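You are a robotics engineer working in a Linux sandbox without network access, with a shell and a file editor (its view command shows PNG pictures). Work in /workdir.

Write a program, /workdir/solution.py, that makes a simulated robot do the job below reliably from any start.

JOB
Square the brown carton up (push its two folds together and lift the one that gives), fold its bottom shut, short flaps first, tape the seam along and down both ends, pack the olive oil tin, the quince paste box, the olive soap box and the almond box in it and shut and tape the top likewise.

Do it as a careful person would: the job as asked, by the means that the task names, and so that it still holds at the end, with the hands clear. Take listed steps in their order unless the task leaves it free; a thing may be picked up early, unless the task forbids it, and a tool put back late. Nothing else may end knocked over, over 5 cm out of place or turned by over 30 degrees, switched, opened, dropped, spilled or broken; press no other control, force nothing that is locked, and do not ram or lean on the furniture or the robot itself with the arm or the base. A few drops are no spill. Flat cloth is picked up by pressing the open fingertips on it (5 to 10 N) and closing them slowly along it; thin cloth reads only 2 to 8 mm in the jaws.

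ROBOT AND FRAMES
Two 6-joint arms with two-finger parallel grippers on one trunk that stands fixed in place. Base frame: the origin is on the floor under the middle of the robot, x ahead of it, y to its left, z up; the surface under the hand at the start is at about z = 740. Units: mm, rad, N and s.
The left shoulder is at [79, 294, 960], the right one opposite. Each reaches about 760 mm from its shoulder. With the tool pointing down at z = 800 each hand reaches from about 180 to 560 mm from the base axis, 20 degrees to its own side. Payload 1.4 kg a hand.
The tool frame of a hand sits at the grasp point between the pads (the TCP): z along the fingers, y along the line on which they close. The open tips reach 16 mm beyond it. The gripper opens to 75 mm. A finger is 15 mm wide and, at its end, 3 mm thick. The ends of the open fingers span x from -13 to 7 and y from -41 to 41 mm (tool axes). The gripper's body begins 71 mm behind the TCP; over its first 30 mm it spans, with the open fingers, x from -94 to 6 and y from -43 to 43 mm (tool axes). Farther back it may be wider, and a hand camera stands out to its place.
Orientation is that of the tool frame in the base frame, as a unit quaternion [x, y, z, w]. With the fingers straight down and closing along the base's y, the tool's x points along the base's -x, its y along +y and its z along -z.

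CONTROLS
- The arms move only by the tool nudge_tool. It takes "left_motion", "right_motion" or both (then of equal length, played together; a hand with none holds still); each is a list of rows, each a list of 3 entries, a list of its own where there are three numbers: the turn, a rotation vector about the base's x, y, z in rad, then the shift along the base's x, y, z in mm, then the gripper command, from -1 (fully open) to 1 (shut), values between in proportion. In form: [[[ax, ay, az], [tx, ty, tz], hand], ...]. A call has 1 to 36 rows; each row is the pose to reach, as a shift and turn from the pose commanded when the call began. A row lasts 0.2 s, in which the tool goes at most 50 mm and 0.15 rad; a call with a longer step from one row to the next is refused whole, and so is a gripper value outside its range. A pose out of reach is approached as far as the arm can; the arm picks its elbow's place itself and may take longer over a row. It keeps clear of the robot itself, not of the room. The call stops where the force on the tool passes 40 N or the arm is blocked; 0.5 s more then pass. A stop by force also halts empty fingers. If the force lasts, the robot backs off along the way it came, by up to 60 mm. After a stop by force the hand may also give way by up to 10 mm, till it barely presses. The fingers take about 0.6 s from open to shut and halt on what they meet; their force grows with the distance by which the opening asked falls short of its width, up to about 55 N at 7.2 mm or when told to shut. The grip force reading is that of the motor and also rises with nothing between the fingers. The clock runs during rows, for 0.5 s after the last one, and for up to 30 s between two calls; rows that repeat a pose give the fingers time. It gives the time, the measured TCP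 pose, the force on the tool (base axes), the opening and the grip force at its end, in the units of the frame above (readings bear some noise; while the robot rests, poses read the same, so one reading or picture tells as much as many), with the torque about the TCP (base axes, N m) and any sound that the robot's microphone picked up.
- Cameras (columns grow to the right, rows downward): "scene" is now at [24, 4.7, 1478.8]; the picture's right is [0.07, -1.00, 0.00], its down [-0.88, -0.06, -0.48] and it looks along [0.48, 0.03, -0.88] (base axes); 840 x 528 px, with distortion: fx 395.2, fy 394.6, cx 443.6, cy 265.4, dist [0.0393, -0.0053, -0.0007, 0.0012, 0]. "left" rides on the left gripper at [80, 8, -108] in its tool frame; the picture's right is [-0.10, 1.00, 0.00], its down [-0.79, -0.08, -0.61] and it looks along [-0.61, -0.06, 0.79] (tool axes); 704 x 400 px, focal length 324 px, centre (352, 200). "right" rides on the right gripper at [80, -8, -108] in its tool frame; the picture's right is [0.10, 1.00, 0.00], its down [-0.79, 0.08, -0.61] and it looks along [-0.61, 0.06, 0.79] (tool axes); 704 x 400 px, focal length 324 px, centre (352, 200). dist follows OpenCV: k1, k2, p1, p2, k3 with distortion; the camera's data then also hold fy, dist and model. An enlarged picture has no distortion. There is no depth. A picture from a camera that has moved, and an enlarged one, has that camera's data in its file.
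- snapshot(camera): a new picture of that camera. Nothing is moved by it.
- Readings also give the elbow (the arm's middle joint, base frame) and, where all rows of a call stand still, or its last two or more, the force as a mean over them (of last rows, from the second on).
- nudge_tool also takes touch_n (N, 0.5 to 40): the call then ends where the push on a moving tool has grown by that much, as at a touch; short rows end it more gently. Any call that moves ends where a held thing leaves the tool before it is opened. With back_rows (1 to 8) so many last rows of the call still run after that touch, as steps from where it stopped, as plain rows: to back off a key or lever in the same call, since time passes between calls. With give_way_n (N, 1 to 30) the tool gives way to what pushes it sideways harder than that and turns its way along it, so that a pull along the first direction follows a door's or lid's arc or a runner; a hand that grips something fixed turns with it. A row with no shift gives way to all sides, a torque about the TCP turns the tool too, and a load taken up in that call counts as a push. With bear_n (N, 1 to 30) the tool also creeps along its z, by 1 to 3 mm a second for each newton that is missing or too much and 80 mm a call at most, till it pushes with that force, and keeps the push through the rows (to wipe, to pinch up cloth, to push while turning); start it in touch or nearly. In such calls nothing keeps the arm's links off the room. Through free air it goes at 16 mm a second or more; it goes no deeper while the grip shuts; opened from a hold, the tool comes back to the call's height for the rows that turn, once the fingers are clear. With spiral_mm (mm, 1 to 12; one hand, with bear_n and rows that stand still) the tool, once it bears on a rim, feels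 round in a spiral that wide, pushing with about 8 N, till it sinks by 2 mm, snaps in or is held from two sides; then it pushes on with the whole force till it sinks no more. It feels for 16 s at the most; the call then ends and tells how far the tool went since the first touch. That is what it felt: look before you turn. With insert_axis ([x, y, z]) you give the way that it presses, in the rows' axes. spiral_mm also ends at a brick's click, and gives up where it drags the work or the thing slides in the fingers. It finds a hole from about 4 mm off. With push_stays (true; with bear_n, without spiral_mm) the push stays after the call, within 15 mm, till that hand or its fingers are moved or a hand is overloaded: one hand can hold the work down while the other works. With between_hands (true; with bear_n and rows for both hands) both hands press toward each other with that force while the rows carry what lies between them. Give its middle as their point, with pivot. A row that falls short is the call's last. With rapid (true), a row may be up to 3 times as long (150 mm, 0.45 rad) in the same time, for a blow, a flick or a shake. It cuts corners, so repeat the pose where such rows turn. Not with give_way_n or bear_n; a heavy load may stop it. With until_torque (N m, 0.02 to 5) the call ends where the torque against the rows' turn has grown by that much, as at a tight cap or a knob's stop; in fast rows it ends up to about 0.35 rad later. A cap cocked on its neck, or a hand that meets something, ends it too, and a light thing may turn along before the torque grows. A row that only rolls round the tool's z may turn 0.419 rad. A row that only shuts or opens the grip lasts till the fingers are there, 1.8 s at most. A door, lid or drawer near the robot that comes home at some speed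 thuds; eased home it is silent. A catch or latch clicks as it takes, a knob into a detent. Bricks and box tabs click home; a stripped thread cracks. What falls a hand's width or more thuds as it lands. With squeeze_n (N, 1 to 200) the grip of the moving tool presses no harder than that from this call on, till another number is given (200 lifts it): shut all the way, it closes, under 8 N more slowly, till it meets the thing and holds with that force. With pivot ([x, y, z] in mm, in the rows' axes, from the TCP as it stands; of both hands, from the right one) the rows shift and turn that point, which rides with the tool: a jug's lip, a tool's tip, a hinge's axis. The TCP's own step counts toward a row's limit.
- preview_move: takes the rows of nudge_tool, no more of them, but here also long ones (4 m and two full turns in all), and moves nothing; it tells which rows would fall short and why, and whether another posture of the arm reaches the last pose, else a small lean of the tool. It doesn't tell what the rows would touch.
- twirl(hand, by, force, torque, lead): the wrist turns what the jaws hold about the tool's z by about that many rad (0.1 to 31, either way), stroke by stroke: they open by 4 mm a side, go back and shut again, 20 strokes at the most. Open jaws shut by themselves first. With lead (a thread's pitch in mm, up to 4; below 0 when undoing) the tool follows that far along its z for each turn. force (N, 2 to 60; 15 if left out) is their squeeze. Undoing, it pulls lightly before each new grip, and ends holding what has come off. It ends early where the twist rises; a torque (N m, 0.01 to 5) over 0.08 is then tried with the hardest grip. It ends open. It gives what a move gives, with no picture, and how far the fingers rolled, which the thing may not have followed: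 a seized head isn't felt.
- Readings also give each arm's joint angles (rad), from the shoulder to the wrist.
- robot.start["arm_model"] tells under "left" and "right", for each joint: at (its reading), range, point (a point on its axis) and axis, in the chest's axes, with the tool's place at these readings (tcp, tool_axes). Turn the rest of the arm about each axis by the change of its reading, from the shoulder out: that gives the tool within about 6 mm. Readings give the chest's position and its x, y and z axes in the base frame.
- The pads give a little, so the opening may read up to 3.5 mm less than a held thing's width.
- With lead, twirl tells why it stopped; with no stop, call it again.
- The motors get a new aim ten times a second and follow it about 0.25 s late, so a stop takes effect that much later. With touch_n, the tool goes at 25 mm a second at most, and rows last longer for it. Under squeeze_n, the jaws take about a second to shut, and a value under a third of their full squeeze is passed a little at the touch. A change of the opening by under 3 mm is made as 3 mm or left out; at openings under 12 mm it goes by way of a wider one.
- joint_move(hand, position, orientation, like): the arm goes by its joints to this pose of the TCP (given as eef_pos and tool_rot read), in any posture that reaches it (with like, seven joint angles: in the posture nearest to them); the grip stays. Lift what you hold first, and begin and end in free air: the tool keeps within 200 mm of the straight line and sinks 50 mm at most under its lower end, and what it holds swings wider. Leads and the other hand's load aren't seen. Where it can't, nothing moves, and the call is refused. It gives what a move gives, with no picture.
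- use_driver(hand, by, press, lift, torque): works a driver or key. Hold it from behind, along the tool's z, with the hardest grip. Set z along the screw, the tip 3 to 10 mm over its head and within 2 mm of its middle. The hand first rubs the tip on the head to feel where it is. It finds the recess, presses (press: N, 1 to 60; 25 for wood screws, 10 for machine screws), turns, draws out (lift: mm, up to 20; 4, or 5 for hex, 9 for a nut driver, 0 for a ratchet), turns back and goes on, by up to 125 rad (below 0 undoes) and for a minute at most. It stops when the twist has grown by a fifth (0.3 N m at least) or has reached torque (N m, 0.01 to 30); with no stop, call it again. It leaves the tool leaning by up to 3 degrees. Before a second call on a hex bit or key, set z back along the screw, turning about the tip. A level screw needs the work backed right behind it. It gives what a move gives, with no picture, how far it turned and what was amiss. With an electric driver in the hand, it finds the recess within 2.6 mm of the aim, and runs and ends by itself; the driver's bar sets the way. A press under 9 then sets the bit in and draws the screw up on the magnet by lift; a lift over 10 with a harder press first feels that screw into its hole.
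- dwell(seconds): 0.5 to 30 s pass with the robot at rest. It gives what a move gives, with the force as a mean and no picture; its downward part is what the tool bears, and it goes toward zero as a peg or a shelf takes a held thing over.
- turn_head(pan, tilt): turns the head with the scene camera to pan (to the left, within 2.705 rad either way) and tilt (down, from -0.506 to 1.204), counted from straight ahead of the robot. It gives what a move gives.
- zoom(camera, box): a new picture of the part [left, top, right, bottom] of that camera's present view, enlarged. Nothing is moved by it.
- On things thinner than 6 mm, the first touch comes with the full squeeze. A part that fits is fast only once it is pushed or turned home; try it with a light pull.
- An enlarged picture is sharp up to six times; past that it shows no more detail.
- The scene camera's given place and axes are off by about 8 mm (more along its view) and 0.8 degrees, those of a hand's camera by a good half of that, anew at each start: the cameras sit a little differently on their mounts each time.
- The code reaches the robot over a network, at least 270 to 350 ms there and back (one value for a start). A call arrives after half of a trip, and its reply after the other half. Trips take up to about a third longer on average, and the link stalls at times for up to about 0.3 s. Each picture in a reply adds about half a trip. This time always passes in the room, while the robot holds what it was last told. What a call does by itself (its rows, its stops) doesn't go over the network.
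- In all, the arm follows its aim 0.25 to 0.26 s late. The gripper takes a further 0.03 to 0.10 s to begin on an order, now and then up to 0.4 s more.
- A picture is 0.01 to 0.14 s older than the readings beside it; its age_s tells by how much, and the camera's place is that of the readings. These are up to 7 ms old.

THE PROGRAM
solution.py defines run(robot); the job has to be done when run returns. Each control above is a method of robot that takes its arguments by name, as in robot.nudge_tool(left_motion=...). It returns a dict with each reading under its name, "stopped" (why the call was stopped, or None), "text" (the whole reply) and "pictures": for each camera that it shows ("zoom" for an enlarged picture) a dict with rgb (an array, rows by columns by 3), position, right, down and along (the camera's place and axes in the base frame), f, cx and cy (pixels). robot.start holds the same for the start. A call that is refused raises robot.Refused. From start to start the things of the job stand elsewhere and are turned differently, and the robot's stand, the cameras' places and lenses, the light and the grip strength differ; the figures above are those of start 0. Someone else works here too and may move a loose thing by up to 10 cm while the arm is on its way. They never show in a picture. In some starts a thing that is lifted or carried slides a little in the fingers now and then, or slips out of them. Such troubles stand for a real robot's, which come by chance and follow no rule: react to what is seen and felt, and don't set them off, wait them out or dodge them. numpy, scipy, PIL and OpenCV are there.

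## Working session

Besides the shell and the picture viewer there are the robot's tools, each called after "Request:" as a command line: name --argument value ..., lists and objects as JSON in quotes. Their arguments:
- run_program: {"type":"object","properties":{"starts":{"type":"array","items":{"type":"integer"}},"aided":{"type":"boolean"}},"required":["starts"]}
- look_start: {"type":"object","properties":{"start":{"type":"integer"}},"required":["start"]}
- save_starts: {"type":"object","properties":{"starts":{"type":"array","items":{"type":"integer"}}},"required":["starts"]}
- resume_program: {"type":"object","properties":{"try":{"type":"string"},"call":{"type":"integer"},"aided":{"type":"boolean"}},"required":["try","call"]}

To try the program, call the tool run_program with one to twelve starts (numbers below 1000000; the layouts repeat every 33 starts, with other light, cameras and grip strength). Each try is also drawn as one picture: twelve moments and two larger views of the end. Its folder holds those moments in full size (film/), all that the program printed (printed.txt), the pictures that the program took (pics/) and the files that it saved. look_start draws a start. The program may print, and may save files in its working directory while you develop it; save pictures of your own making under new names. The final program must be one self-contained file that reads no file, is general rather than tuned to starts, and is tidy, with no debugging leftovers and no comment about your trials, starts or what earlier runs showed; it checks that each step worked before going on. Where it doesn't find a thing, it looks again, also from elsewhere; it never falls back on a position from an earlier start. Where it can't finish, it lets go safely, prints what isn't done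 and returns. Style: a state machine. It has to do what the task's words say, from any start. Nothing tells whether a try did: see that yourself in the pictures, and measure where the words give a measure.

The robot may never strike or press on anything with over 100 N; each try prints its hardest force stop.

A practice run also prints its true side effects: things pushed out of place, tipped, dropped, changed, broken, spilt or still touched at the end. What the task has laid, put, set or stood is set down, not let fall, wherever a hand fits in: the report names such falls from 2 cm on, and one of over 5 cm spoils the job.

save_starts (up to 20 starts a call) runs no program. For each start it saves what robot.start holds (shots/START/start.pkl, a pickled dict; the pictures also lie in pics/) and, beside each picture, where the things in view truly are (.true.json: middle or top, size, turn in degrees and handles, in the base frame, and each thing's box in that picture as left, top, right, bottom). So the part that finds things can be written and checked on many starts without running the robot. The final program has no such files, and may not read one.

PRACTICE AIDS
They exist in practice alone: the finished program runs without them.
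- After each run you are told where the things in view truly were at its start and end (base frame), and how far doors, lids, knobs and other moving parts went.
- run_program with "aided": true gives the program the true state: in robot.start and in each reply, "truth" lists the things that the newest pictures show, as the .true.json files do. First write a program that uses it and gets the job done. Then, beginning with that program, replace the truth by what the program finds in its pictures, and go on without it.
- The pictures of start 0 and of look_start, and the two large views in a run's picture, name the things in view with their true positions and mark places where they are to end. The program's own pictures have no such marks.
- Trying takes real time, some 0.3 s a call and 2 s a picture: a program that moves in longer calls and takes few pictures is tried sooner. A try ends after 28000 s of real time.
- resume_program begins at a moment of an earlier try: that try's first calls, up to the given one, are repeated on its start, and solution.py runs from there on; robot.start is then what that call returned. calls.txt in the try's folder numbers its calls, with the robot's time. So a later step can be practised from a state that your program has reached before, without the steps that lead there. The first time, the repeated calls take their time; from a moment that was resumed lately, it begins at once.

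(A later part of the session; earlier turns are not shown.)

Request:
run_program --starts '[33,34,35,36,37,38,39,40]' --aided true

```text
start 33: the program ran to its end; ended at 464 s after 174 calls; force stops 0; side effects: none; picture: runs/118_start33/film.png
truly, at the start (base frame, mm): brown carton middle [480.0, -108.0, 742.0], turned -97.0 degrees; olive oil tin middle [370.0, 119.0, 759.0], turned -137.0 degrees; brown carton inside top [436.0, -102.0, 818.0], turned -97.0 degrees; quince paste box middle [375.0, 277.0, 756.0], turned -141.0 degrees; olive soap box middle [511.0, 151.0, 755.0], turned 176.0 degrees; almond box middle [498.0, 296.0, 759.0], turned -114.0 degrees; brown carton front bottom flap middle [392.0, -97.0, 742.0], turned to 0.0 degrees (shut 90.0, open 0.0); brown carton left bottom flap middle [401.0, -62.0, 748.0], turned to 0.0 degrees (shut 90.0, open 0.0); brown carton back bottom flap middle [373.0, -245.0, 751.0], turned to 0.0 degrees (shut 90.0, open 0.0); brown carton left wall middle [485.0, -73.0, 748.0], turned to 2.0 degrees (shut 90.0, open 0.0); brown carton back wall middle [461.0, -257.0, 751.0], turned to 178.0 degrees (shut 90.0, open 0.0); brown carton left top flap middle [569.0, -84.0, 748.0], turned to 0.0 degrees (shut 90.0, open 0.0); brown carton front top flap middle [568.0, -119.0, 742.0], turned to 0.0 degrees (shut 90.0, open 0.0); brown carton back top flap middle [549.0, -268.0, 751.0], turned to 0.0 degrees (shut 90.0, open 0.0)
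truly, at the end (base frame, mm): brown carton middle [377.0, -144.0, 866.0], turned -31.0 degrees; olive oil tin middle [308.0, 343.0, 759.0], turned -135.0 degrees; brown carton inside top [416.0, -78.0, 911.0], turned -31.0 degrees; quince paste box middle [375.0, 277.0, 756.0], turned -141.0 degrees; olive soap box middle [451.0, 383.0, 755.0], turned -136.0 degrees; almond box middle [498.0, 296.0, 759.0], turned -114.0 degrees; brown carton right wall middle [515.0, -136.0, 866.0], turned to 87.4 degrees (shut 90.0, open 0.0); brown carton right bottom flap middle [483.0, -116.0, 912.0], turned to 92.0 degrees (shut 90.0, open 0.0); brown carton left wall middle [322.0, -23.0, 866.0], turned to 87.4 degrees (shut 90.0, open 0.0); brown carton left bottom flap middle [354.0, -43.0, 912.0], turned to 92.5 degrees (shut 90.0, open 0.0); brown carton front bottom flap middle [390.0, -121.0, 944.0], turned to 44.3 degrees (shut 90.0, open 0.0); brown carton right top flap middle [515.0, -137.0, 782.0], turned to -0.0 degrees (shut 90.0, open 0.0); brown carton back bottom flap middle [446.0, -40.0, 942.0], turned to 49.1 degrees (shut 90.0, open 0.0); brown carton left top flap middle [322.0, -23.0, 782.0], turned to 0.0 degrees (shut 90.0, open 0.0); brown carton front top flap middle [377.0, -143.0, 778.0], turned to 0.9 degrees (shut 90.0, open 0.0); brown carton back wall middle [460.0, -15.0, 866.0], turned to 92.6 degrees (shut 90.0, open 0.0)
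truly, parts that move: brown carton front bottom flap turns from 90 (shut) to 0 (open) degrees: 0 at the start, -2.9 to 90.4 on the way, 44.3 at the end; brown carton left bottom flap turns from 90 (shut) to 0 (open) degrees: 0 at the start, -1.4 to 159.4 on the way, 92.5 at the end; brown carton back bottom flap turns from 90 (shut) to 0 (open) degrees: 0 at the start, -3.2 to 89.8 on the way, 49.1 at the end; brown carton left wall turns from 90 (shut) to 0 (open) degrees: 2 at the start, 2 to 135 on the way, 87.4 at the end; brown carton back wall turns from 90 (shut) to 0 (open) degrees: 178 at the start, 45 to 178 on the way, 92.6 at the end; brown carton left top flap turns from 90 (shut) to 0 (open) degrees: 0 at the start, 0 to 0 on the way, 0 at the end; brown carton front top flap turns from 90 (shut) to 0 (open) degrees: 0 at the start, -1.1 to 13.1 on the way, 0.9 at the end; brown carton back top flap turns from 90 (shut) to 0 (open) degrees: 0 at the start, -1 to 3.6 on the way, 0.4 at the end

start 34: the program ran to its end; ended at 777 s after 291 calls; force stops 0; side effects: none; picture: runs/118_start34/film.png
truly, at the start (base frame, mm): brown carton middle [496.0, -195.0, 742.0], turned -76.0 degrees; olive oil tin middle [690.0, -1.0, 759.0], turned -112.0 degrees; brown carton inside top [453.0, -205.0, 818.0], turned -76.0 degrees; quince paste box middle [633.0, 166.0, 756.0], turned 180.0 degrees; olive soap box middle [511.0, 106.0, 755.0], turned 140.0 degrees; almond box middle [580.0, 0.0, 759.0], turned -174.0 degrees; brown carton left bottom flap middle [405.0, -181.0, 748.0], turned to 0.0 degrees (shut 90.0, open 0.0); brown carton front bottom flap middle [410.0, -216.0, 742.0], turned to 0.0 degrees (shut 90.0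, open 0.0); brown carton left wall middle [488.0, -161.0, 748.0], turned to 2.0 degrees (shut 90.0, open 0.0); brown carton back bottom flap middle [445.0, -361.0, 751.0], turned to 0.0 degrees (shut 90.0, open 0.0); brown carton left top flap middle [571.0, -141.0, 748.0], turned to 0.0 degrees (shut 90.0, open 0.0); brown carton back wall middle [531.0, -340.0, 751.0], turned to 178.0 degrees (shut 90.0, open 0.0); brown carton front top flap middle [583.0, -174.0, 742.0], turned to 0.0 degrees (shut 90.0, open 0.0); brown carton back top flap middle [618.0, -320.0, 751.0], turned to 0.0 degrees (shut 90.0, open 0.0); spindle block middle [500.0, 688.0, 755.0], turned -90.0 degrees
truly, at the end (base frame, mm): brown carton middle [379.0, -138.0, 866.0], turned -39.0 degrees; olive oil tin middle [554.0, 231.0, 759.0], turned 177.0 degrees; brown carton inside top [427.0, -78.0, 911.0], turned -39.0 degrees; quince paste box middle [436.0, 250.0, 756.0], turned -175.0 degrees; olive soap box middle [462.0, 157.0, 755.0], turned 148.0 degrees; almond box middle [698.0, 233.0, 759.0], turned -151.0 degrees; brown carton back bottom flap middle [456.0, -51.0, 917.0], turned to 90.4 degrees (shut 90.0, open 0.0); green tape gun middle [561.0, -646.0, 769.0], turned 16.0 degrees; brown carton back wall middle [480.0, -22.0, 866.0], turned to 92.5 degrees (shut 90.0, open 0.0); brown carton left bottom flap middle [371.0, -35.0, 911.0], turned to 94.1 degrees (shut 90.0, open 0.0); brown carton front bottom flap middle [403.0, -108.0, 917.0], turned to 90.4 degrees (shut 90.0, open 0.0); brown carton right bottom flap middle [488.0, -124.0, 912.0], turned to 91.1 degrees (shut 90.0, open 0.0); brown carton left wall middle [342.0, -10.0, 866.0], turned to 87.5 degrees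 (shut 90.0, open 0.0); brown carton back top flap middle [480.0, -22.0, 778.0], turned to 0.4 degrees (shut 90.0, open 0.0); brown carton right wall middle [517.0, -149.0, 866.0], turned to 87.5 degrees (shut 90.0, open 0.0); brown carton left top flap middle [342.0, -10.0, 782.0], turned to 0.0 degrees (shut 90.0, open 0.0)
truly, parts that move: brown carton left bottom flap turns from 90 (shut) to 0 (open) degrees: 0 at the start, -2.4 to 161.4 on the way, 94.1 at the end; brown carton front bottom flap turns from 90 (shut) to 0 (open) degrees: 0 at the start, -5 to 90.5 on the way, 90.4 at the end; brown carton left wall turns from 90 (shut) to 0 (open) degrees: 2 at the start, 2 to 135 on the way, 87.5 at the end; brown carton back bottom flap turns from 90 (shut) to 0 (open) degrees: 0 at the start, -4.3 to 90.4 on the way, 90.4 at the end; brown carton left top flap turns from 90 (shut) to 0 (open) degrees: 0 at the start, 0 to 0 on the way, 0 at the end; brown carton back wall turns from 90 (shut) to 0 (open) degrees: 178 at the start, 45 to 178 on the way, 92.5 at the end; brown carton front top flap turns from 90 (shut) to 0 (open) degrees: 0 at the start, -3.5 to 2.5 on the way, -3.5 at the end; brown carton back top flap turns from 90 (shut) to 0 (open) degrees: 0 at the start, -1 to 5.4 on the way, 0.4 at the end

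start 35: the program ran to its end; ended at 640 s after 270 calls; force stops 2, the hardest at 40 N; side effects: produce carton back bottom is still touched; picture: runs/118_start35/film.png
truly, at the start (base frame, mm): brown carton middle [550.0, -276.0, 742.0], turned -129.0 degrees; olive oil tin middle [391.0, -94.0, 759.0], turned -163.0 degrees; brown carton inside top [515.0, -248.0, 818.0], turned -129.0 degrees; quince paste box middle [549.0, 97.0, 756.0], turned 21.0 degrees; olive soap box middle [603.0, -84.0, 755.0], turned -171.0 degrees; almond box middle [680.0, 38.0, 759.0], turned 25.0 degrees; brown carton back bottom flap middle [387.0, -337.0, 751.0], turned to 0.0 degrees (shut 90.0, open 0.0); brown carton front bottom flap middle [481.0, -220.0, 742.0], turned to 0.0 degrees (shut 90.0, open 0.0); brown carton left bottom flap middle [506.0, -195.0, 748.0], turned to 0.0 degrees (shut 90.0, open 0.0); spindle block middle [450.0, 688.0, 755.0], turned -90.0 degrees; brown carton back wall middle [456.0, -393.0, 751.0], turned to 178.0 degrees (shut 90.0, open 0.0); brown carton left wall middle [572.0, -249.0, 748.0], turned to 2.0 degrees (shut 90.0, open 0.0); brown carton back top flap middle [526.0, -448.0, 751.0], turned to 0.0 degrees (shut 90.0, open 0.0)
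truly, at the end (base frame, mm): brown carton middle [319.0, 344.0, 838.0], turned 83.0 degrees; olive oil tin middle [444.0, 269.0, 759.0], turned -143.0 degrees; brown carton inside top [234.0, 337.0, 813.0], turned 83.0 degrees; quince paste box middle [684.0, 247.0, 756.0], turned 23.0 degrees; olive soap box middle [320.0, 275.0, 755.0], turned -150.0 degrees; almond box middle [564.0, 257.0, 759.0], turned 42.0 degrees; brown carton left wall middle [256.0, 228.0, 850.0], turned to 87.4 degrees (shut 90.0, open 0.0); brown carton left bottom flap middle [229.0, 279.0, 853.0], turned to 94.2 degrees (shut 90.0, open 0.0); brown carton left top flap middle [317.0, 190.0, 804.0], turned to 0.9 degrees (shut 90.0, open 0.0); brown carton front bottom flap middle [246.0, 376.0, 873.0], turned to 26.9 degrees (shut 90.0, open 0.0); brown carton front top flap middle [383.0, 305.0, 791.0], turned to -0.7 degrees (shut 90.0, open 0.0); brown carton back bottom flap middle [172.0, 340.0, 795.0], turned to 38.3 degrees (shut 90.0, open 0.0); brown carton back wall middle [214.0, 296.0, 737.0], turned to 92.6 degrees (shut 90.0, open 0.0); brown carton back top flap middle [278.0, 256.0, 689.0], turned to -0.3 degrees (shut 90.0, open 0.0); brown carton right bottom flap middle [240.0, 400.0, 770.0], turned to 92.6 degrees (shut 90.0, open 0.0); brown carton right wall middle [277.0, 412.0, 725.0], turned to 87.4 degrees (shut 90.0, open 0.0)
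truly, parts that move: brown carton back bottom flap turns from 90 (shut) to 0 (open) degrees: 0 at the start, 0 to 89.7 on the way, 38.3 at the end; brown carton front bottom flap turns from 90 (shut) to 0 (open) degrees: 0 at the start, 0 to 90.4 on the way, 26.9 at the end; brown carton left bottom flap turns from 90 (shut) to 0 (open) degrees: 0 at the start, -0.6 to 163.7 on the way, 94.2 at the end; brown carton back wall turns from 90 (shut) to 0 (open) degrees: 178 at the start, 45 to 178 on the way, 92.6 at the end; brown carton left wall turns from 90 (shut) to 0 (open) degrees: 2 at the start, 2 to 135 on the way, 87.4 at the end; brown carton back top flap turns from 90 (shut) to 0 (open) degrees: 0 at the start, -0.3 to 8.7 on the way, -0.3 at the end; brown carton right bottom flap turns from 90 (shut) to 0 (open) degrees: -0 at the start, -0 to 160.6 on the way, 92.6 at the end; brown carton left top flap turns from 90 (shut) to 0 (open) degrees: 0 at the start, 0 to 1.5 on the way, 0.9 at the end

start 36: the program ran to its end; ended at 672 s after 257 calls; force stops 0; side effects: parcel gun is still touched; picture: runs/118_start36/film.png
truly, at the start (base frame, mm): brown carton middle [448.0, -93.0, 742.0], turned -65.0 degrees; olive oil tin middle [487.0, 156.0, 759.0], turned 33.0 degrees; brown carton inside top [408.0, -112.0, 818.0], turned -65.0 degrees; quince paste box middle [422.0, 323.0, 756.0], turned -180.0 degrees; olive soap box middle [668.0, 104.0, 755.0], turned -172.0 degrees; almond box middle [673.0, 267.0, 759.0], turned -62.0 degrees; brown carton left bottom flap middle [356.0, -97.0, 748.0], turned to 0.0 degrees (shut 90.0, open 0.0); brown carton front bottom flap middle [368.0, -131.0, 742.0], turned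 to 0.0 degrees (shut 90.0, open 0.0); brown carton left wall middle [433.0, -61.0, 748.0], turned to 2.0 degrees (shut 90.0, open 0.0); brown carton left top flap middle [511.0, -26.0, 748.0], turned to 0.0 degrees (shut 90.0, open 0.0); brown carton back bottom flap middle [431.0, -267.0, 751.0], turned to 0.0 degrees (shut 90.0, open 0.0); brown carton front top flap middle [529.0, -56.0, 742.0], turned to 0.0 degrees (shut 90.0, open 0.0); brown carton back wall middle [511.0, -229.0, 751.0], turned to 178.0 degrees (shut 90.0, open 0.0); brown carton back top flap middle [592.0, -192.0, 751.0], turned to 0.0 degrees (shut 90.0, open 0.0)
truly, at the end (base frame, mm): brown carton middle [408.0, -153.0, 866.0], turned -35.0 degrees; olive oil tin middle [522.0, 396.0, 759.0], turned 88.0 degrees; brown carton inside top [452.0, -90.0, 911.0], turned -35.0 degrees; quince paste box middle [422.0, 323.0, 756.0], turned -180.0 degrees; olive soap box middle [560.0, 287.0, 755.0], turned -156.0 degrees; almond box middle [673.0, 267.0, 759.0], turned -62.0 degrees; green tape gun middle [514.0, -164.0, 1091.0], turned -154.0 degrees; brown carton right bottom flap middle [516.0, -133.0, 911.0], turned to 93.6 degrees (shut 90.0, open 0.0); brown carton front bottom flap middle [430.0, -122.0, 917.0], turned to 90.5 degrees (shut 90.0, open 0.0); brown carton back bottom flap middle [479.0, -62.0, 917.0], turned to 90.4 degrees (shut 90.0, open 0.0); brown carton right wall middle [547.0, -156.0, 866.0], turned to 87.7 degrees (shut 90.0, open 0.0); brown carton left bottom flap middle [394.0, -50.0, 910.0], turned to 95.4 degrees (shut 90.0, open 0.0); brown carton back wall middle [501.0, -31.0, 866.0], turned to 92.3 degrees (shut 90.0, open 0.0); brown carton left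 wall middle [363.0, -27.0, 866.0], turned to 87.7 degrees (shut 90.0, open 0.0); brown carton front top flap middle [408.0, -153.0, 778.0], turned to -0.4 degrees (shut 90.0, open 0.0); brown carton back top flap middle [501.0, -31.0, 778.0], turned to 1.3 degrees (shut 90.0, open 0.0)
truly, parts that move: brown carton left bottom flap turns from 90 (shut) to 0 (open) degrees: 0 at the start, -1.2 to 163.6 on the way, 95.4 at the end; brown carton front bottom flap turns from 90 (shut) to 0 (open) degrees: 0 at the start, -4.6 to 90.6 on the way, 90.5 at the end; brown carton left wall turns from 90 (shut) to 0 (open) degrees: 2 at the start, 2 to 135 on the way, 87.7 at the end; brown carton left top flap turns from 90 (shut) to 0 (open) degrees: 0 at the start, 0 to 0.7 on the way, 0.6 at the end; brown carton back bottom flap turns from 90 (shut) to 0 (open) degrees: 0 at the start, -5.1 to 90.4 on the way, 90.4 at the end; brown carton front top flap turns from 90 (shut) to 0 (open) degrees: 0 at the start, -4.1 to 3.9 on the way, -0.4 at the end; brown carton back wall turns from 90 (shut) to 0 (open) degrees: 178 at the start, 45 to 178 on the way, 92.3 at the end; brown carton back top flap turns from 90 (shut) to 0 (open) degrees: 0 at the start, -2.2 to 5 on the way, 1.3 at the end

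start 37: the program ran to its end; ended at 683 s after 300 calls; force stops 0; side effects: none; picture: runs/118_start37/film.png
truly, at the start (base frame, mm): brown carton middle [379.0, -308.0, 742.0], turned -71.0 degrees; olive oil tin middle [398.0, -88.0, 759.0], turned 80.0 degrees; brown carton inside top [337.0, -322.0, 818.0], turned -71.0 degrees; quince paste box middle [445.0, 65.0, 756.0], turned -12.0 degrees; olive soap box middle [560.0, 125.0, 755.0], turned -59.0 degrees; almond box middle [325.0, 64.0, 759.0], turned -83.0 degrees; brown carton left wall middle [368.0, -274.0, 748.0], turned to 2.0 degrees (shut 90.0, open 0.0); brown carton left bottom flap middle [287.0, -301.0, 748.0], turned to 0.0 degrees (shut 90.0, open 0.0); brown carton front bottom flap middle [295.0, -336.0, 742.0], turned to 0.0 degrees (shut 90.0, open 0.0); brown carton left top flap middle [448.0, -247.0, 748.0], turned to 0.0 degrees (shut 90.0, open 0.0); brown carton front top flap middle [463.0, -279.0, 742.0], turned to 0.0 degrees (shut 90.0, open 0.0); brown carton back wall middle [427.0, -450.0, 751.0], turned to 178.0 degrees (shut 90.0, open 0.0); brown carton back bottom flap middle [343.0, -478.0, 751.0], turned to 0.0 degrees (shut 90.0, open 0.0); brown carton back top flap middle [511.0, -421.0, 751.0], turned to 0.0 degrees (shut 90.0, open 0.0); spindle block middle [400.0, 688.0, 755.0], turned -90.0 degrees; steel press disc middle [560.0, 696.0, 806.0], turned 0.0 degrees
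truly, at the end (base frame, mm): brown carton middle [262.0, 50.0, 866.0], turned -26.0 degrees; olive oil tin middle [312.0, 275.0, 759.0], turned 85.0 degrees; quince paste box middle [399.0, 251.0, 756.0], turned -90.0 degrees; olive soap box middle [666.0, 247.0, 755.0], turned -45.0 degrees; almond box middle [502.0, 224.0, 759.0], turned -1.0 degrees; spindle block middle [400.0, 688.0, 755.0], turned -90.0 degrees; brown carton back wall middle [327.0, 190.0, 866.0], turned to 88.8 degrees (shut 90.0, open 0.0); brown carton back bottom flap middle [314.0, 162.0, 940.0], turned to 52.9 degrees (shut 90.0, open 0.0); steel press disc middle [560.0, 696.0, 806.0], turned 0.0 degrees; brown carton left bottom flap middle [229.0, 153.0, 910.0], turned to 94.4 degrees (shut 90.0, open 0.0); brown carton left wall middle [194.0, 169.0, 866.0], turned to 91.2 degrees (shut 90.0, open 0.0); woven press mat middle [560.0, 748.0, 806.0], turned 0.0 degrees; brown carton back top flap middle [327.0, 189.0, 778.0], turned to 1.1 degrees (shut 90.0, open 0.0); green tape gun middle [562.0, -716.0, 769.0], turned 12.0 degrees; brown carton left top flap middle [195.0, 169.0, 782.0], turned to 1.3 degrees (shut 90.0, open 0.0); woven press mat middle [560.0, 800.0, 806.0], turned 0.0 degrees
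truly, parts that move: brown carton left wall turns from 90 (shut) to 0 (open) degrees: 2 at the start, 2 to 135 on the way, 91.2 at the end; brown carton left bottom flap turns from 90 (shut) to 0 (open) degrees: 0 at the start, -1.3 to 162.7 on the way, 94.4 at the end; brown carton front bottom flap turns from 90 (shut) to 0 (open) degrees: 0 at the start, 0 to 90.4 on the way, 53.1 at the end; brown carton left top flap turns from 90 (shut) to 0 (open) degrees: 0 at the start, 0 to 2.7 on the way, 1.3 at the end; brown carton front top flap turns from 90 (shut) to 0 (open) degrees: 0 at the start, -1.6 to 2.2 on the way, -0 at the end; brown carton back wall turns from 90 (shut) to 0 (open) degrees: 178 at the start, 45 to 178 on the way, 88.8 at the end; brown carton back bottom flap turns from 90 (shut) to 0 (open) degrees: 0 at the start, 0 to 90.4 on the way, 52.9 at the end; brown carton back top flap turns from 90 (shut) to 0 (open) degrees: 0 at the start, 0 to 3.5 on the way, 1.1 at the end

start 38: the program ran to its end; ended at 270 s after 134 calls; force stops 0; side effects: none; picture: runs/118_start38/film.png
truly, at the start (base frame, mm): brown carton middle [515.0, -195.0, 742.0], turned -118.0 degrees; olive oil tin middle [428.0, 35.0, 759.0], turned 79.0 degrees; brown carton inside top [476.0, -174.0, 818.0], turned -118.0 degrees; quince paste box middle [406.0, 204.0, 756.0], turned 26.0 degrees; olive soap box middle [597.0, 14.0, 755.0], turned 13.0 degrees; almond box middle [547.0, 192.0, 759.0], turned 179.0 degrees; brown carton back bottom flap middle [365.0, -285.0, 751.0], turned to 0.0 degrees (shut 90.0, open 0.0); brown carton front bottom flap middle [437.0, -153.0, 742.0], turned to 0.0 degrees (shut 90.0, open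 0.0); brown carton left bottom flap middle [457.0, -124.0, 748.0], turned to 0.0 degrees (shut 90.0, open 0.0); brown carton back wall middle [444.0, -327.0, 751.0], turned to 178.0 degrees (shut 90.0, open 0.0); brown carton left wall middle [532.0, -164.0, 748.0], turned to 2.0 degrees (shut 90.0, open 0.0); brown carton back top flap middle [522.0, -369.0, 751.0], turned to 0.0 degrees (shut 90.0, open 0.0); brown carton front top flap middle [593.0, -237.0, 742.0], turned to 0.0 degrees (shut 90.0, open 0.0); brown carton left top flap middle [606.0, -205.0, 748.0], turned to 0.0 degrees (shut 90.0, open 0.0)
truly, at the end (base frame, mm): brown carton middle [515.0, -195.0, 742.0], turned -118.0 degrees; olive oil tin middle [562.0, 334.0, 759.0], turned 135.0 degrees; brown carton inside top [476.0, -174.0, 818.0], turned -118.0 degrees; quince paste box middle [557.0, 353.0, 794.0], turned 89.0 degrees; olive soap box middle [447.0, 287.0, 755.0], turned -90.0 degrees; almond box middle [335.0, 375.0, 759.0], turned -91.0 degrees; green tape gun middle [489.0, -621.0, 769.0], turned 17.0 degrees; brown carton back bottom flap middle [365.0, -285.0, 751.0], turned to 0.0 degrees (shut 90.0, open 0.0); brown carton back wall middle [444.0, -327.0, 751.0], turned to 178.0 degrees (shut 90.0, open 0.0); brown carton right top flap middle [502.0, -398.0, 744.0], turned to -0.0 degrees (shut 90.0, open 0.0); spindle block middle [450.0, 788.0, 755.0], turned -90.0 degrees; brown carton back top flap middle [522.0, -369.0, 751.0], turned to 0.0 degrees (shut 90.0, open 0.0)
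truly, parts that move: brown carton back bottom flap turns from 90 (shut) to 0 (open) degrees: 0 at the start, 0 to 0 on the way, 0 at the end; brown carton front bottom flap turns from 90 (shut) to 0 (open) degrees: 0 at the start, 0 to 0 on the way, 0 at the end; brown carton left bottom flap turns from 90 (shut) to 0 (open) degrees: 0 at the start, 0 to 0 on the way, 0 at the end; brown carton back wall turns from 90 (shut) to 0 (open) degrees: 178 at the start, 178 to 178 on the way, 178 at the end; brown carton left wall turns from 90 (shut) to 0 (open) degrees: 2 at the start, 2 to 2 on the way, 2 at the end; brown carton back top flap turns from 90 (shut) to 0 (open) degrees: 0 at the start, 0 to 0 on the way, 0 at the end; brown carton front top flap turns from 90 (shut) to 0 (open) degrees: 0 at the start, 0 to 0 on the way, 0 at the end; brown carton left top flap turns from 90 (shut) to 0 (open) degrees: 0 at the start, 0 to 0 on the way, 0 at the end

start 39: the program ran to its end; ended at 1254 s after 465 calls; force stops 1, the hardest at 40 N; side effects: none; picture: runs/118_start39/film.png
truly, at the start (base frame, mm): brown carton middle [461.0, -222.0, 742.0], turned -94.0 degrees; olive oil tin middle [333.0, 13.0, 759.0], turned -133.0 degrees; brown carton inside top [417.0, -219.0, 818.0], turned -94.0 degrees; quince paste box middle [383.0, 190.0, 756.0], turned -134.0 degrees; olive soap box middle [544.0, 19.0, 755.0], turned 77.0 degrees; almond box middle [563.0, 131.0, 759.0], turned 15.0 degrees; brown carton front bottom flap middle [373.0, -216.0, 742.0], turned to 0.0 degrees (shut 90.0, open 0.0); brown carton left bottom flap middle [379.0, -181.0, 748.0], turned to 0.0 degrees (shut 90.0, open 0.0); brown carton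 back bottom flap middle [363.0, -366.0, 751.0], turned to 0.0 degrees (shut 90.0, open 0.0); brown carton left wall middle [463.0, -187.0, 748.0], turned to 2.0 degrees (shut 90.0, open 0.0); brown carton back wall middle [452.0, -371.0, 751.0], turned to 178.0 degrees (shut 90.0, open 0.0); brown carton left top flap middle [548.0, -192.0, 748.0], turned to 0.0 degrees (shut 90.0, open 0.0); brown carton front top flap middle [550.0, -227.0, 742.0], turned to 0.0 degrees (shut 90.0, open 0.0); brown carton back top flap middle [541.0, -377.0, 751.0], turned to 0.0 degrees (shut 90.0, open 0.0); spindle block middle [350.0, 788.0, 755.0], turned -90.0 degrees; leaflet middle [749.0, -239.0, 873.0], turned -74.0 degrees
truly, at the end (base frame, mm): brown carton middle [509.0, -6.0, 792.0], turned -38.0 degrees; olive oil tin middle [458.0, -123.0, 766.0], turned -38.0 degrees; brown carton inside top [462.0, -66.0, 748.0], turned -38.0 degrees; quince paste box middle [505.0, -51.0, 762.0], turned 145.0 degrees; olive soap box middle [479.0, -91.0, 795.0], turned 143.0 degrees; almond box middle [515.0, -47.0, 798.0], turned -37.0 degrees; green tape gun middle [440.0, -623.0, 769.0], turned 12.0 degrees; spindle block middle [350.0, 788.0, 755.0], turned -90.0 degrees; steel press disc middle [510.0, 796.0, 806.0], turned 0.0 degrees
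truly, parts that move: brown carton front bottom flap turns from 90 (shut) to 0 (open) degrees: 0 at the start, 0 to 90.5 on the way, 90 at the end; brown carton left bottom flap turns from 90 (shut) to 0 (open) degrees: 0 at the start, -0.6 to 161.8 on the way, 91.3 at the end; brown carton back bottom flap turns from 90 (shut) to 0 (open) degrees: 0 at the start, -0.8 to 90.4 on the way, 90 at the end; brown carton left wall turns from 90 (shut) to 0 (open) degrees: 2 at the start, 2 to 135 on the way, 87.5 at the end; brown carton back wall turns from 90 (shut) to 0 (open) degrees: 178 at the start, 45 to 178 on the way, 92.5 at the end; brown carton left top flap turns from 90 (shut) to 0 (open) degrees: 0 at the start, 0 to 161.1 on the way, 94 at the end; brown carton front top flap turns from 90 (shut) to 0 (open) degrees: 0 at the start, -1.3 to 90 on the way, 52.2 at the end; brown carton back top flap turns from 90 (shut) to 0 (open) degrees: 0 at the start, -0.3 to 88.7 on the way, 50.7 at the end

start 40: the program ran to its end; ended at 1141 s after 422 calls; force stops 1, the hardest at 40 N; side effects: none; picture: runs/118_start40/film.png
truly, at the start (base frame, mm): olive oil tin middle [524.0, 6.0, 759.0], turned -154.0 degrees; brown carton inside top [460.0, -222.0, 818.0], turned -82.0 degrees; quince paste box middle [373.0, -42.0, 756.0], turned 93.0 degrees; olive soap box middle [651.0, 128.0, 755.0], turned -102.0 degrees; almond box middle [461.0, 166.0, 759.0], turned -160.0 degrees; brown carton left bottom flap middle [415.0, -193.0, 748.0], turned to 0.0 degrees (shut 90.0, open 0.0); brown carton front bottom flap middle [416.0, -228.0, 742.0], turned to 0.0 degrees (shut 90.0, open 0.0); brown carton left wall middle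 [499.0, -181.0, 748.0], turned to 2.0 degrees (shut 90.0, open 0.0); brown carton back bottom flap middle [436.0, -376.0, 751.0], turned to 0.0 degrees (shut 90.0, open 0.0); brown carton back wall middle [524.0, -365.0, 751.0], turned to 178.0 degrees (shut 90.0, open 0.0); brown carton left top flap middle [583.0, -170.0, 748.0], turned to 0.0 degrees (shut 90.0, open 0.0); brown carton front top flap middle [592.0, -204.0, 742.0], turned to 0.0 degrees (shut 90.0, open 0.0); brown carton back top flap middle [612.0, -353.0, 751.0], turned to 0.0 degrees (shut 90.0, open 0.0); spindle block middle [450.0, 738.0, 755.0], turned -90.0 degrees; steel press disc middle [610.0, 746.0, 806.0], turned 0.0 degrees; woven press mat middle [610.0, 798.0, 806.0], turned 0.0 degrees
truly, at the end (base frame, mm): olive oil tin middle [447.0, -114.0, 765.0], turned 142.0 degrees; olive soap box middle [477.0, -86.0, 793.0], turned -38.0 degrees; almond box middle [509.0, -42.0, 798.0], turned 142.0 degrees; spindle block middle [450.0, 738.0, 755.0], turned -90.0 degrees; green tape gun middle [556.0, -585.0, 769.0], turned 18.0 degrees; steel press disc middle [610.0, 746.0, 806.0], turned 0.0 degrees
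truly, parts that move: brown carton left bottom flap turns from 90 (shut) to 0 (open) degrees: 0 at the start, -0.6 to 161.9 on the way, 91.1 at the end; brown carton front bottom flap turns from 90 (shut) to 0 (open) degrees: 0 at the start, 0 to 90.4 on the way, 90 at the end; brown carton left wall turns from 90 (shut) to 0 (open) degrees: 2 at the start, 2 to 135 on the way, 87.5 at the end; brown carton back bottom flap turns from 90 (shut) to 0 (open) degrees: 0 at the start, -1.1 to 90.4 on the way, 90 at the end; brown carton back wall turns from 90 (shut) to 0 (open) degrees: 178 at the start, 45 to 178 on the way, 92.5 at the end; brown carton left top flap turns from 90 (shut) to 0 (open) degrees: 0 at the start, 0 to 162.1 on the way, 94.5 at the end; brown carton front top flap turns from 90 (shut) to 0 (open) degrees: 0 at the start, -1 to 90.1 on the way, 52.1 at the end; brown carton back top flap turns from 90 (shut) to 0 (open) degrees: 0 at the start, -0.1 to 90.3 on the way, 51.8 at the end
```

```bash
cd /workdir; for s in 33 34 35 36; do echo "== $s"; grep -v "heard: rip\(, rip\)*$" runs/118_start$s/log.txt | sed -n '/\] square/,$p' | cut -c1-150 | tail -42; done
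```

```text
== 33
[52 t106] square
[66 t143] stand
    carton [497. -48.   4.] err [-1.6  1.9 -0.3] g0.98 [83.2] t0  
[78 t185] start_short
    carton [499. -81.   7.] err [ 0.1 -1.6 -2.9] g0.90  t90 rbf=1 
[85 t204] fold_short
    carton [497. -71.   8.] err [ 1.4 -2.7 -2.8] g0.89  t90  
[91 t228] fold_long
    carton [501. -70.   8.] err [ 0.7 -1.8 -2.6] g0.93  t90  
[105 t274] tape
    carton [500. -64.   4.] err [-0.3  1.3  0.5] g0.90  t90  
[116 t304] tape
    carton [418. -76.  60.] err [ 0.4 -0.2  0.1] g0.90  t90  
[127 t333] tape
    carton [428. -73.  52.] err [-0.8  1.3  0.5] g0.89  t90  
    gun [ 488. -510.   27.] err [0.9 0.1 0. ] g0.63 tilt0 
   >> 135 stopped in row 4 (left hand): the arm was blocked (hand on something outside); the commanded pose is now the m
tape: stopped in row 4 (left hand): the arm was blocked (hand on something outside); the commanded pose is now the measured one
[141 t377] tape
    carton [431. -51.  45.] err [ 1.4 -0.5  0.7] g0.90  t90  
[152 t402] tape
    carton [418. -91.  63.] err [ 1.2 -0.5 -0. ] g0.89  t90 fbf=49 
tape: the carton is not between the hands
[164 t442] tape
    carton [402. -21.  43.] err [ 1.8 -0.9  0.1] g0.90  t90  
Not done: the job stopped at "tape".
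== 34
    carton [ 507. -102.    4.] err [-1.2 -1.  -0.1] g0.97 [85.2] t0 rbf=-0 rw=84 
[112 t279] start_short
    carton [471. -72.   8.] err [ 1.4 -5.8 -2.8] g0.83  t90 rbf=-1 rw=85 
[119 t298] fold_short
    carton [472. -68.   6.] err [ 2.1 -4.5 -2.2] g0.80  t90 rbf=28 rw=86 
[125 t321] fold_long
    carton [474. -68.   6.] err [ 2.8 -3.4 -1.9] g0.89  t90 rw=88 
[139 t367] tape
    carton [484. -64.   3.] err [ 0.3 -3.3 -1.1] g0.89  t90 rw=88 
[151 t398] tape
    carton [443. -57.  52.] err [ 3.8 -3.8  0.2] g0.88  t90  
[162 t426] tape
    carton [426. -78.  52.] err [ 1.2 -1.4  0.7] g0.88  t90 fbf=50 
    gun [ 568. -672.   13.] err [ 1.1 -1.6  0. ] g0.49 tilt0 
    roller off [14.9  4.8 -2.6] slope 89 tilt 90
    roller err [-0.3  0.5  2.4] across [ 0.3 -0.9  0.9]
   >> 184 heard: snap, rip, rip stopped in row 9 (left hand): the arm was blocked (hand on something outside); the commanded pose is now the m
tape: stopped in row 9 (left hand): the arm was blocked (hand on something outside); the commanded pose is now the measured one
[188 t497] lay_gun
   >> 189 right hand out of reach, approached as far as the arm can: row 30 (row 30: the arm can't take that pose from this posture; short by 10.0 mm 
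[194 t514] check_tape
[194 t514] tape
    carton [426. -77.  52.] err [ 0.5 -1.7  1.1] g0.84  t90  
    gun [ 565. -639.   25.] err [ 1.3 -0.5 -1. ] g0.56 tilt0 
    roller off [ 0.3  5.7 -6.6] slope 89 tilt 90
    roller err [-1.5 -0.1  0.8] across [-1.3 -0.7  0.2]
   >> 217 heard: snap, rip, rip
   >> 226 heard: snap
[231 t613] lay_gun
[237 t631] check_tape
[237 t631] tape
    carton [444. -91.  56.] err [ 2.8 -3.3  0.1] g0.95  t90  
[249 t661] tape
    carton [410. -63.  48.] err [ 2.9 -3.6  0.3] g0.94  t90  
    gun [ 559. -647.   18.] err [ 0.7 -1.  -0.5] g0.54 tilt0 
    roller off [-0.   5.7 -5.8] slope 88 tilt 89
    roller err [-1.8  0.1 -0.1] across [-1.6 -0.2 -0.4]
   >> 271 heard: snap, rip
   >> 280 heard: snap
[285 t760] lay_gun
[291 t777] check_tape
Not done: the job stopped at "tape".
== 35
   >> 225 left hand out of reach, approached as far as the arm can: row 1 (row 1: the arm would meet the robot's body; short by 11.0 mm and 0.035 rad)
   >> 226 left hand out of reach, approached as far as the arm can: row 1 (row 1: the arm would meet the robot's body; short by 16.0 mm and 0.052 rad)
   >> 227 left hand out of reach, approached as far as the arm can: row 1 (row 1: the arm would meet the robot's body; short by 16.0 mm and 0.052 rad)
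   >> 228 left hand out of reach, approached as far as the arm can: row 1 (row 1: the arm would meet the robot's body; short by 15.0 mm and 0.052 rad)
   >> 229 left hand out of reach, approached as far as the arm can: row 1 (row 1: the arm would meet the robot's body; short by 15.0 mm and 0.052 rad)
   >> 230 left hand out of reach, approached as far as the arm can: row 1 (row 1: the arm would meet the robot's body; short by 15.0 mm and 0.052 rad)
   >> 233 stopped in row 2 (right hand): the force on the tool passed its limit at 40 N (the readings are from after the
[233 t587] tape
    carton [244. 353.  -7.] err [ 22.  -69.3   0.4] g0.77  t130 bbf=37 bw=93 fbf=27 ftf=-1 lbf=94 lw=87 rbf=93 rw=87 BAD
   >> 238 right hand out of reach, approached as far as the arm can: row 32 (row 32: the arm would meet the other arm; short by 18.0 mm and 0.052 rad)
   >> 239 left hand out of reach, approached as far as the arm can: row 1 (row 1: the arm would meet the other arm; short by 12.0 mm and 0.035 rad) ri
   >> 240 left hand out of reach, approached as far as the arm can: row 1 (row 1: the arm would meet the other arm; short by 6.0 mm and 0.035 rad) rig
   >> 241 left hand out of reach, approached as far as the arm can: row 1 (row 1: the arm would meet the other arm; short by 7.0 mm and 0.035 rad) rig
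   >> 242 left hand out of reach, approached as far as the arm can: row 1 (row 1: the arm would meet the other arm; short by 7.0 mm and 0.035 rad) rig
   >> 243 left hand out of reach, approached as far as the arm can: row 1 (row 1: the arm would meet the other arm; short by 7.0 mm and 0.035 rad) rig
   >> 244 left hand out of reach, approached as far as the arm can: row 1 (row 1: the arm would meet the other arm; short by 7.0 mm and 0.035 rad) rig
   >> 247 the right forearm leant on something, up to 10 N
   >> 248 right hand out of reach, approached as far as the arm can: row 2 (row 2: the arm would meet the other arm; short by 10.0 mm and 0.0 rad)
   >> 249 right hand out of reach, approached as far as the arm can: row 1 (row 1: the arm would meet the other arm; short by 10.0 mm and 0.0 rad)
   >> 250 right hand out of reach, approached as far as the arm can: row 1 (row 1: the arm would meet the other arm; short by 9.0 mm and 0.0 rad)
   >> 251 right hand out of reach, approached as far as the arm can: row 1 (row 1: the arm would meet the other arm; short by 12.0 mm and 0.0 rad)
   >> 252 right hand out of reach, approached as far as the arm can: row 1 (row 1: the arm would meet the other arm; short by 10.0 mm and 0.0 rad)
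   >> 253 right hand out of reach, approached as far as the arm can: row 1 (row 1: the arm would meet the other arm; short by 10.0 mm and 0.0 rad)
   >> 254 right hand out of reach, approached as far as the arm can: row 1 (row 1: the arm would meet the other arm; short by 10.0 mm and 0.0 rad)
   >> 255 right hand out of reach, approached as far as the arm can: row 1 (row 1: the arm would meet the other arm; short by 9.0 mm and 0.0 rad)
   >> 256 right hand out of reach, approached as far as the arm can: row 1 (row 1: the arm would meet the other arm; short by 10.0 mm and 0.0 rad)
   >> 257 right hand out of reach, approached as far as the arm can: row 1 (row 1: the arm would meet the other arm; short by 10.0 mm and 0.0 rad)
   >> 258 right hand out of reach, approached as far as the arm can: row 1 (row 1: the arm would meet the other arm; short by 9.0 mm and 0.0 rad)
   >> 259 right hand out of reach, approached as far as the arm can: row 1 (row 1: the arm would meet the other arm; short by 10.0 mm and 0.0 rad)
   >> 260 right hand out of reach, approached as far as the arm can: row 1 (row 1: the arm would meet the other arm; short by 10.0 mm and 0.0 rad)
   >> 261 right hand out of reach, approached as far as the arm can: row 1 (row 1: the arm would meet the other arm; short by 10.0 mm and 0.0 rad)
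   >> 262 right hand out of reach, approached as far as the arm can: row 1 (row 1: the arm would meet the other arm; short by 11.0 mm and 0.0 rad)
   >> 263 right hand out of reach, approached as far as the arm can: row 1 (row 1: the arm would meet the other arm; short by 10.0 mm and 0.0 rad)
   >> 264 right hand out of reach, approached as far as the arm can: row 1 (row 1: the arm would meet the other arm; short by 10.0 mm and 0.0 rad)
   >> 265 right hand out of reach, approached as far as the arm can: row 1 (row 1: the arm would meet the other arm; short by 10.0 mm and 0.0 rad)
tape: the carton is not between the hands
   >> 267 right hand out of reach, approached as far as the arm can: row 5 (row 5: joint 4 at its end (1 is at the shoulder); short by 30.0 mm and 0.0
   >> 268 left hand out of reach, approached as far as the arm can: row 2 (row 2: the arm would meet the other arm; short by 23.0 mm and 0.087 rad)
   >> 269 left hand out of reach, approached as far as the arm can: row 1 (row 1: the arm would meet the other arm; short by 26.0 mm and 0.14 rad)
          ^^^^^^^^^^^^^^^^^^^^^^^^^^^^
ValueError: troubles

== 36
    carton [474. -67.   8.] err [ 1.2 -2.9 -2.2] g0.91  t90 rw=88 
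[107 t270] tape
    carton [484. -58.   7.] err [ 0.1 -1.  -0.4] g0.88  t90  
[119 t300] tape
    carton [430. -71.  55.] err [ 1.9 -2.7  0.2] g0.89  t90  
    gun [ 501. -491.    9.] err [ 1.1 -0.3 -0.5] g0.65 tilt0 
    roller off [-8.5 -7.3 -2.3] slope 85 tilt 86
    roller err [-2.3  3.   3.2] across [-1.3 -0.2 -0.2]
   >> 141 heard: rip stopped in row 9 (left hand): the arm was blocked (hand on something outside); the commanded pose is now the m
tape: stopped in row 9 (left hand): the arm was blocked (hand on something outside); the commanded pose is now the measured one
[145 t371] lay_gun
   >> 146 heard: snap
[152 t390] check_tape
[152 t390] tape
    carton [430. -70.  55.] err [ 3.4 -3.   0.2] g0.86  t90  
    gun [ 500. -478.   16.] err [ 0.7 -0.3 -0.5] g0.68 tilt0 
    roller off [-9.3 -8.4 -2.2] slope 85 tilt 86
    roller err [-2.   2.9  4. ] across [-1.  -0.6  0.3]
   >> 175 heard: rip stopped in row 9 (left hand): the arm was blocked (hand on something outside); the commanded pose is now the m
tape: stopped in row 9 (left hand): the arm was blocked (hand on something outside); the commanded pose is now the measured one
[179 t462] lay_gun
   >> 180 heard: snap
[186 t481] check_tape
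[186 t481] tape
    carton [438. -73.  55.] err [ 1.  -2.6  0.2] g0.86  t90  
    gun [ 499. -475.   15.] err [ 1.2 -0.3  0. ] g0.68 tilt0 
    roller off [-12.1  -7.2  -1. ] slope 85 tilt 85
    roller err [-2.   0.9  2.8] across [-1.4 -1.1  0.7]
   >> 209 heard: snap, rip
   >> 219 heard: snap
[223 t580] lay_gun
[230 t602] check_tape
[230 t602] tape
    carton [444. -81.  55.] err [-0.5 -1.3  0.2] g0.93  t90  
    gun [ 501. -478.   15.] err [ 0.5  0.1 -0.5] g0.68 tilt0 
    roller off [-8.6 -5.9 -0.4] slope 85 tilt 86
    roller err [-1.1  1.1  2.2] across [-0.6 -0.6  0.4]
   >> 252 heard: rip stopped in row 9 (left hand): the arm was blocked (hand on something outside); the commanded pose is now the m
tape: stopped in row 9 (left hand): the arm was blocked (hand on something outside); the commanded pose is now the measured one
          ^^^^^^^^^^^^^^^^^^^^^^^^^^^^
ValueError: troubles
```

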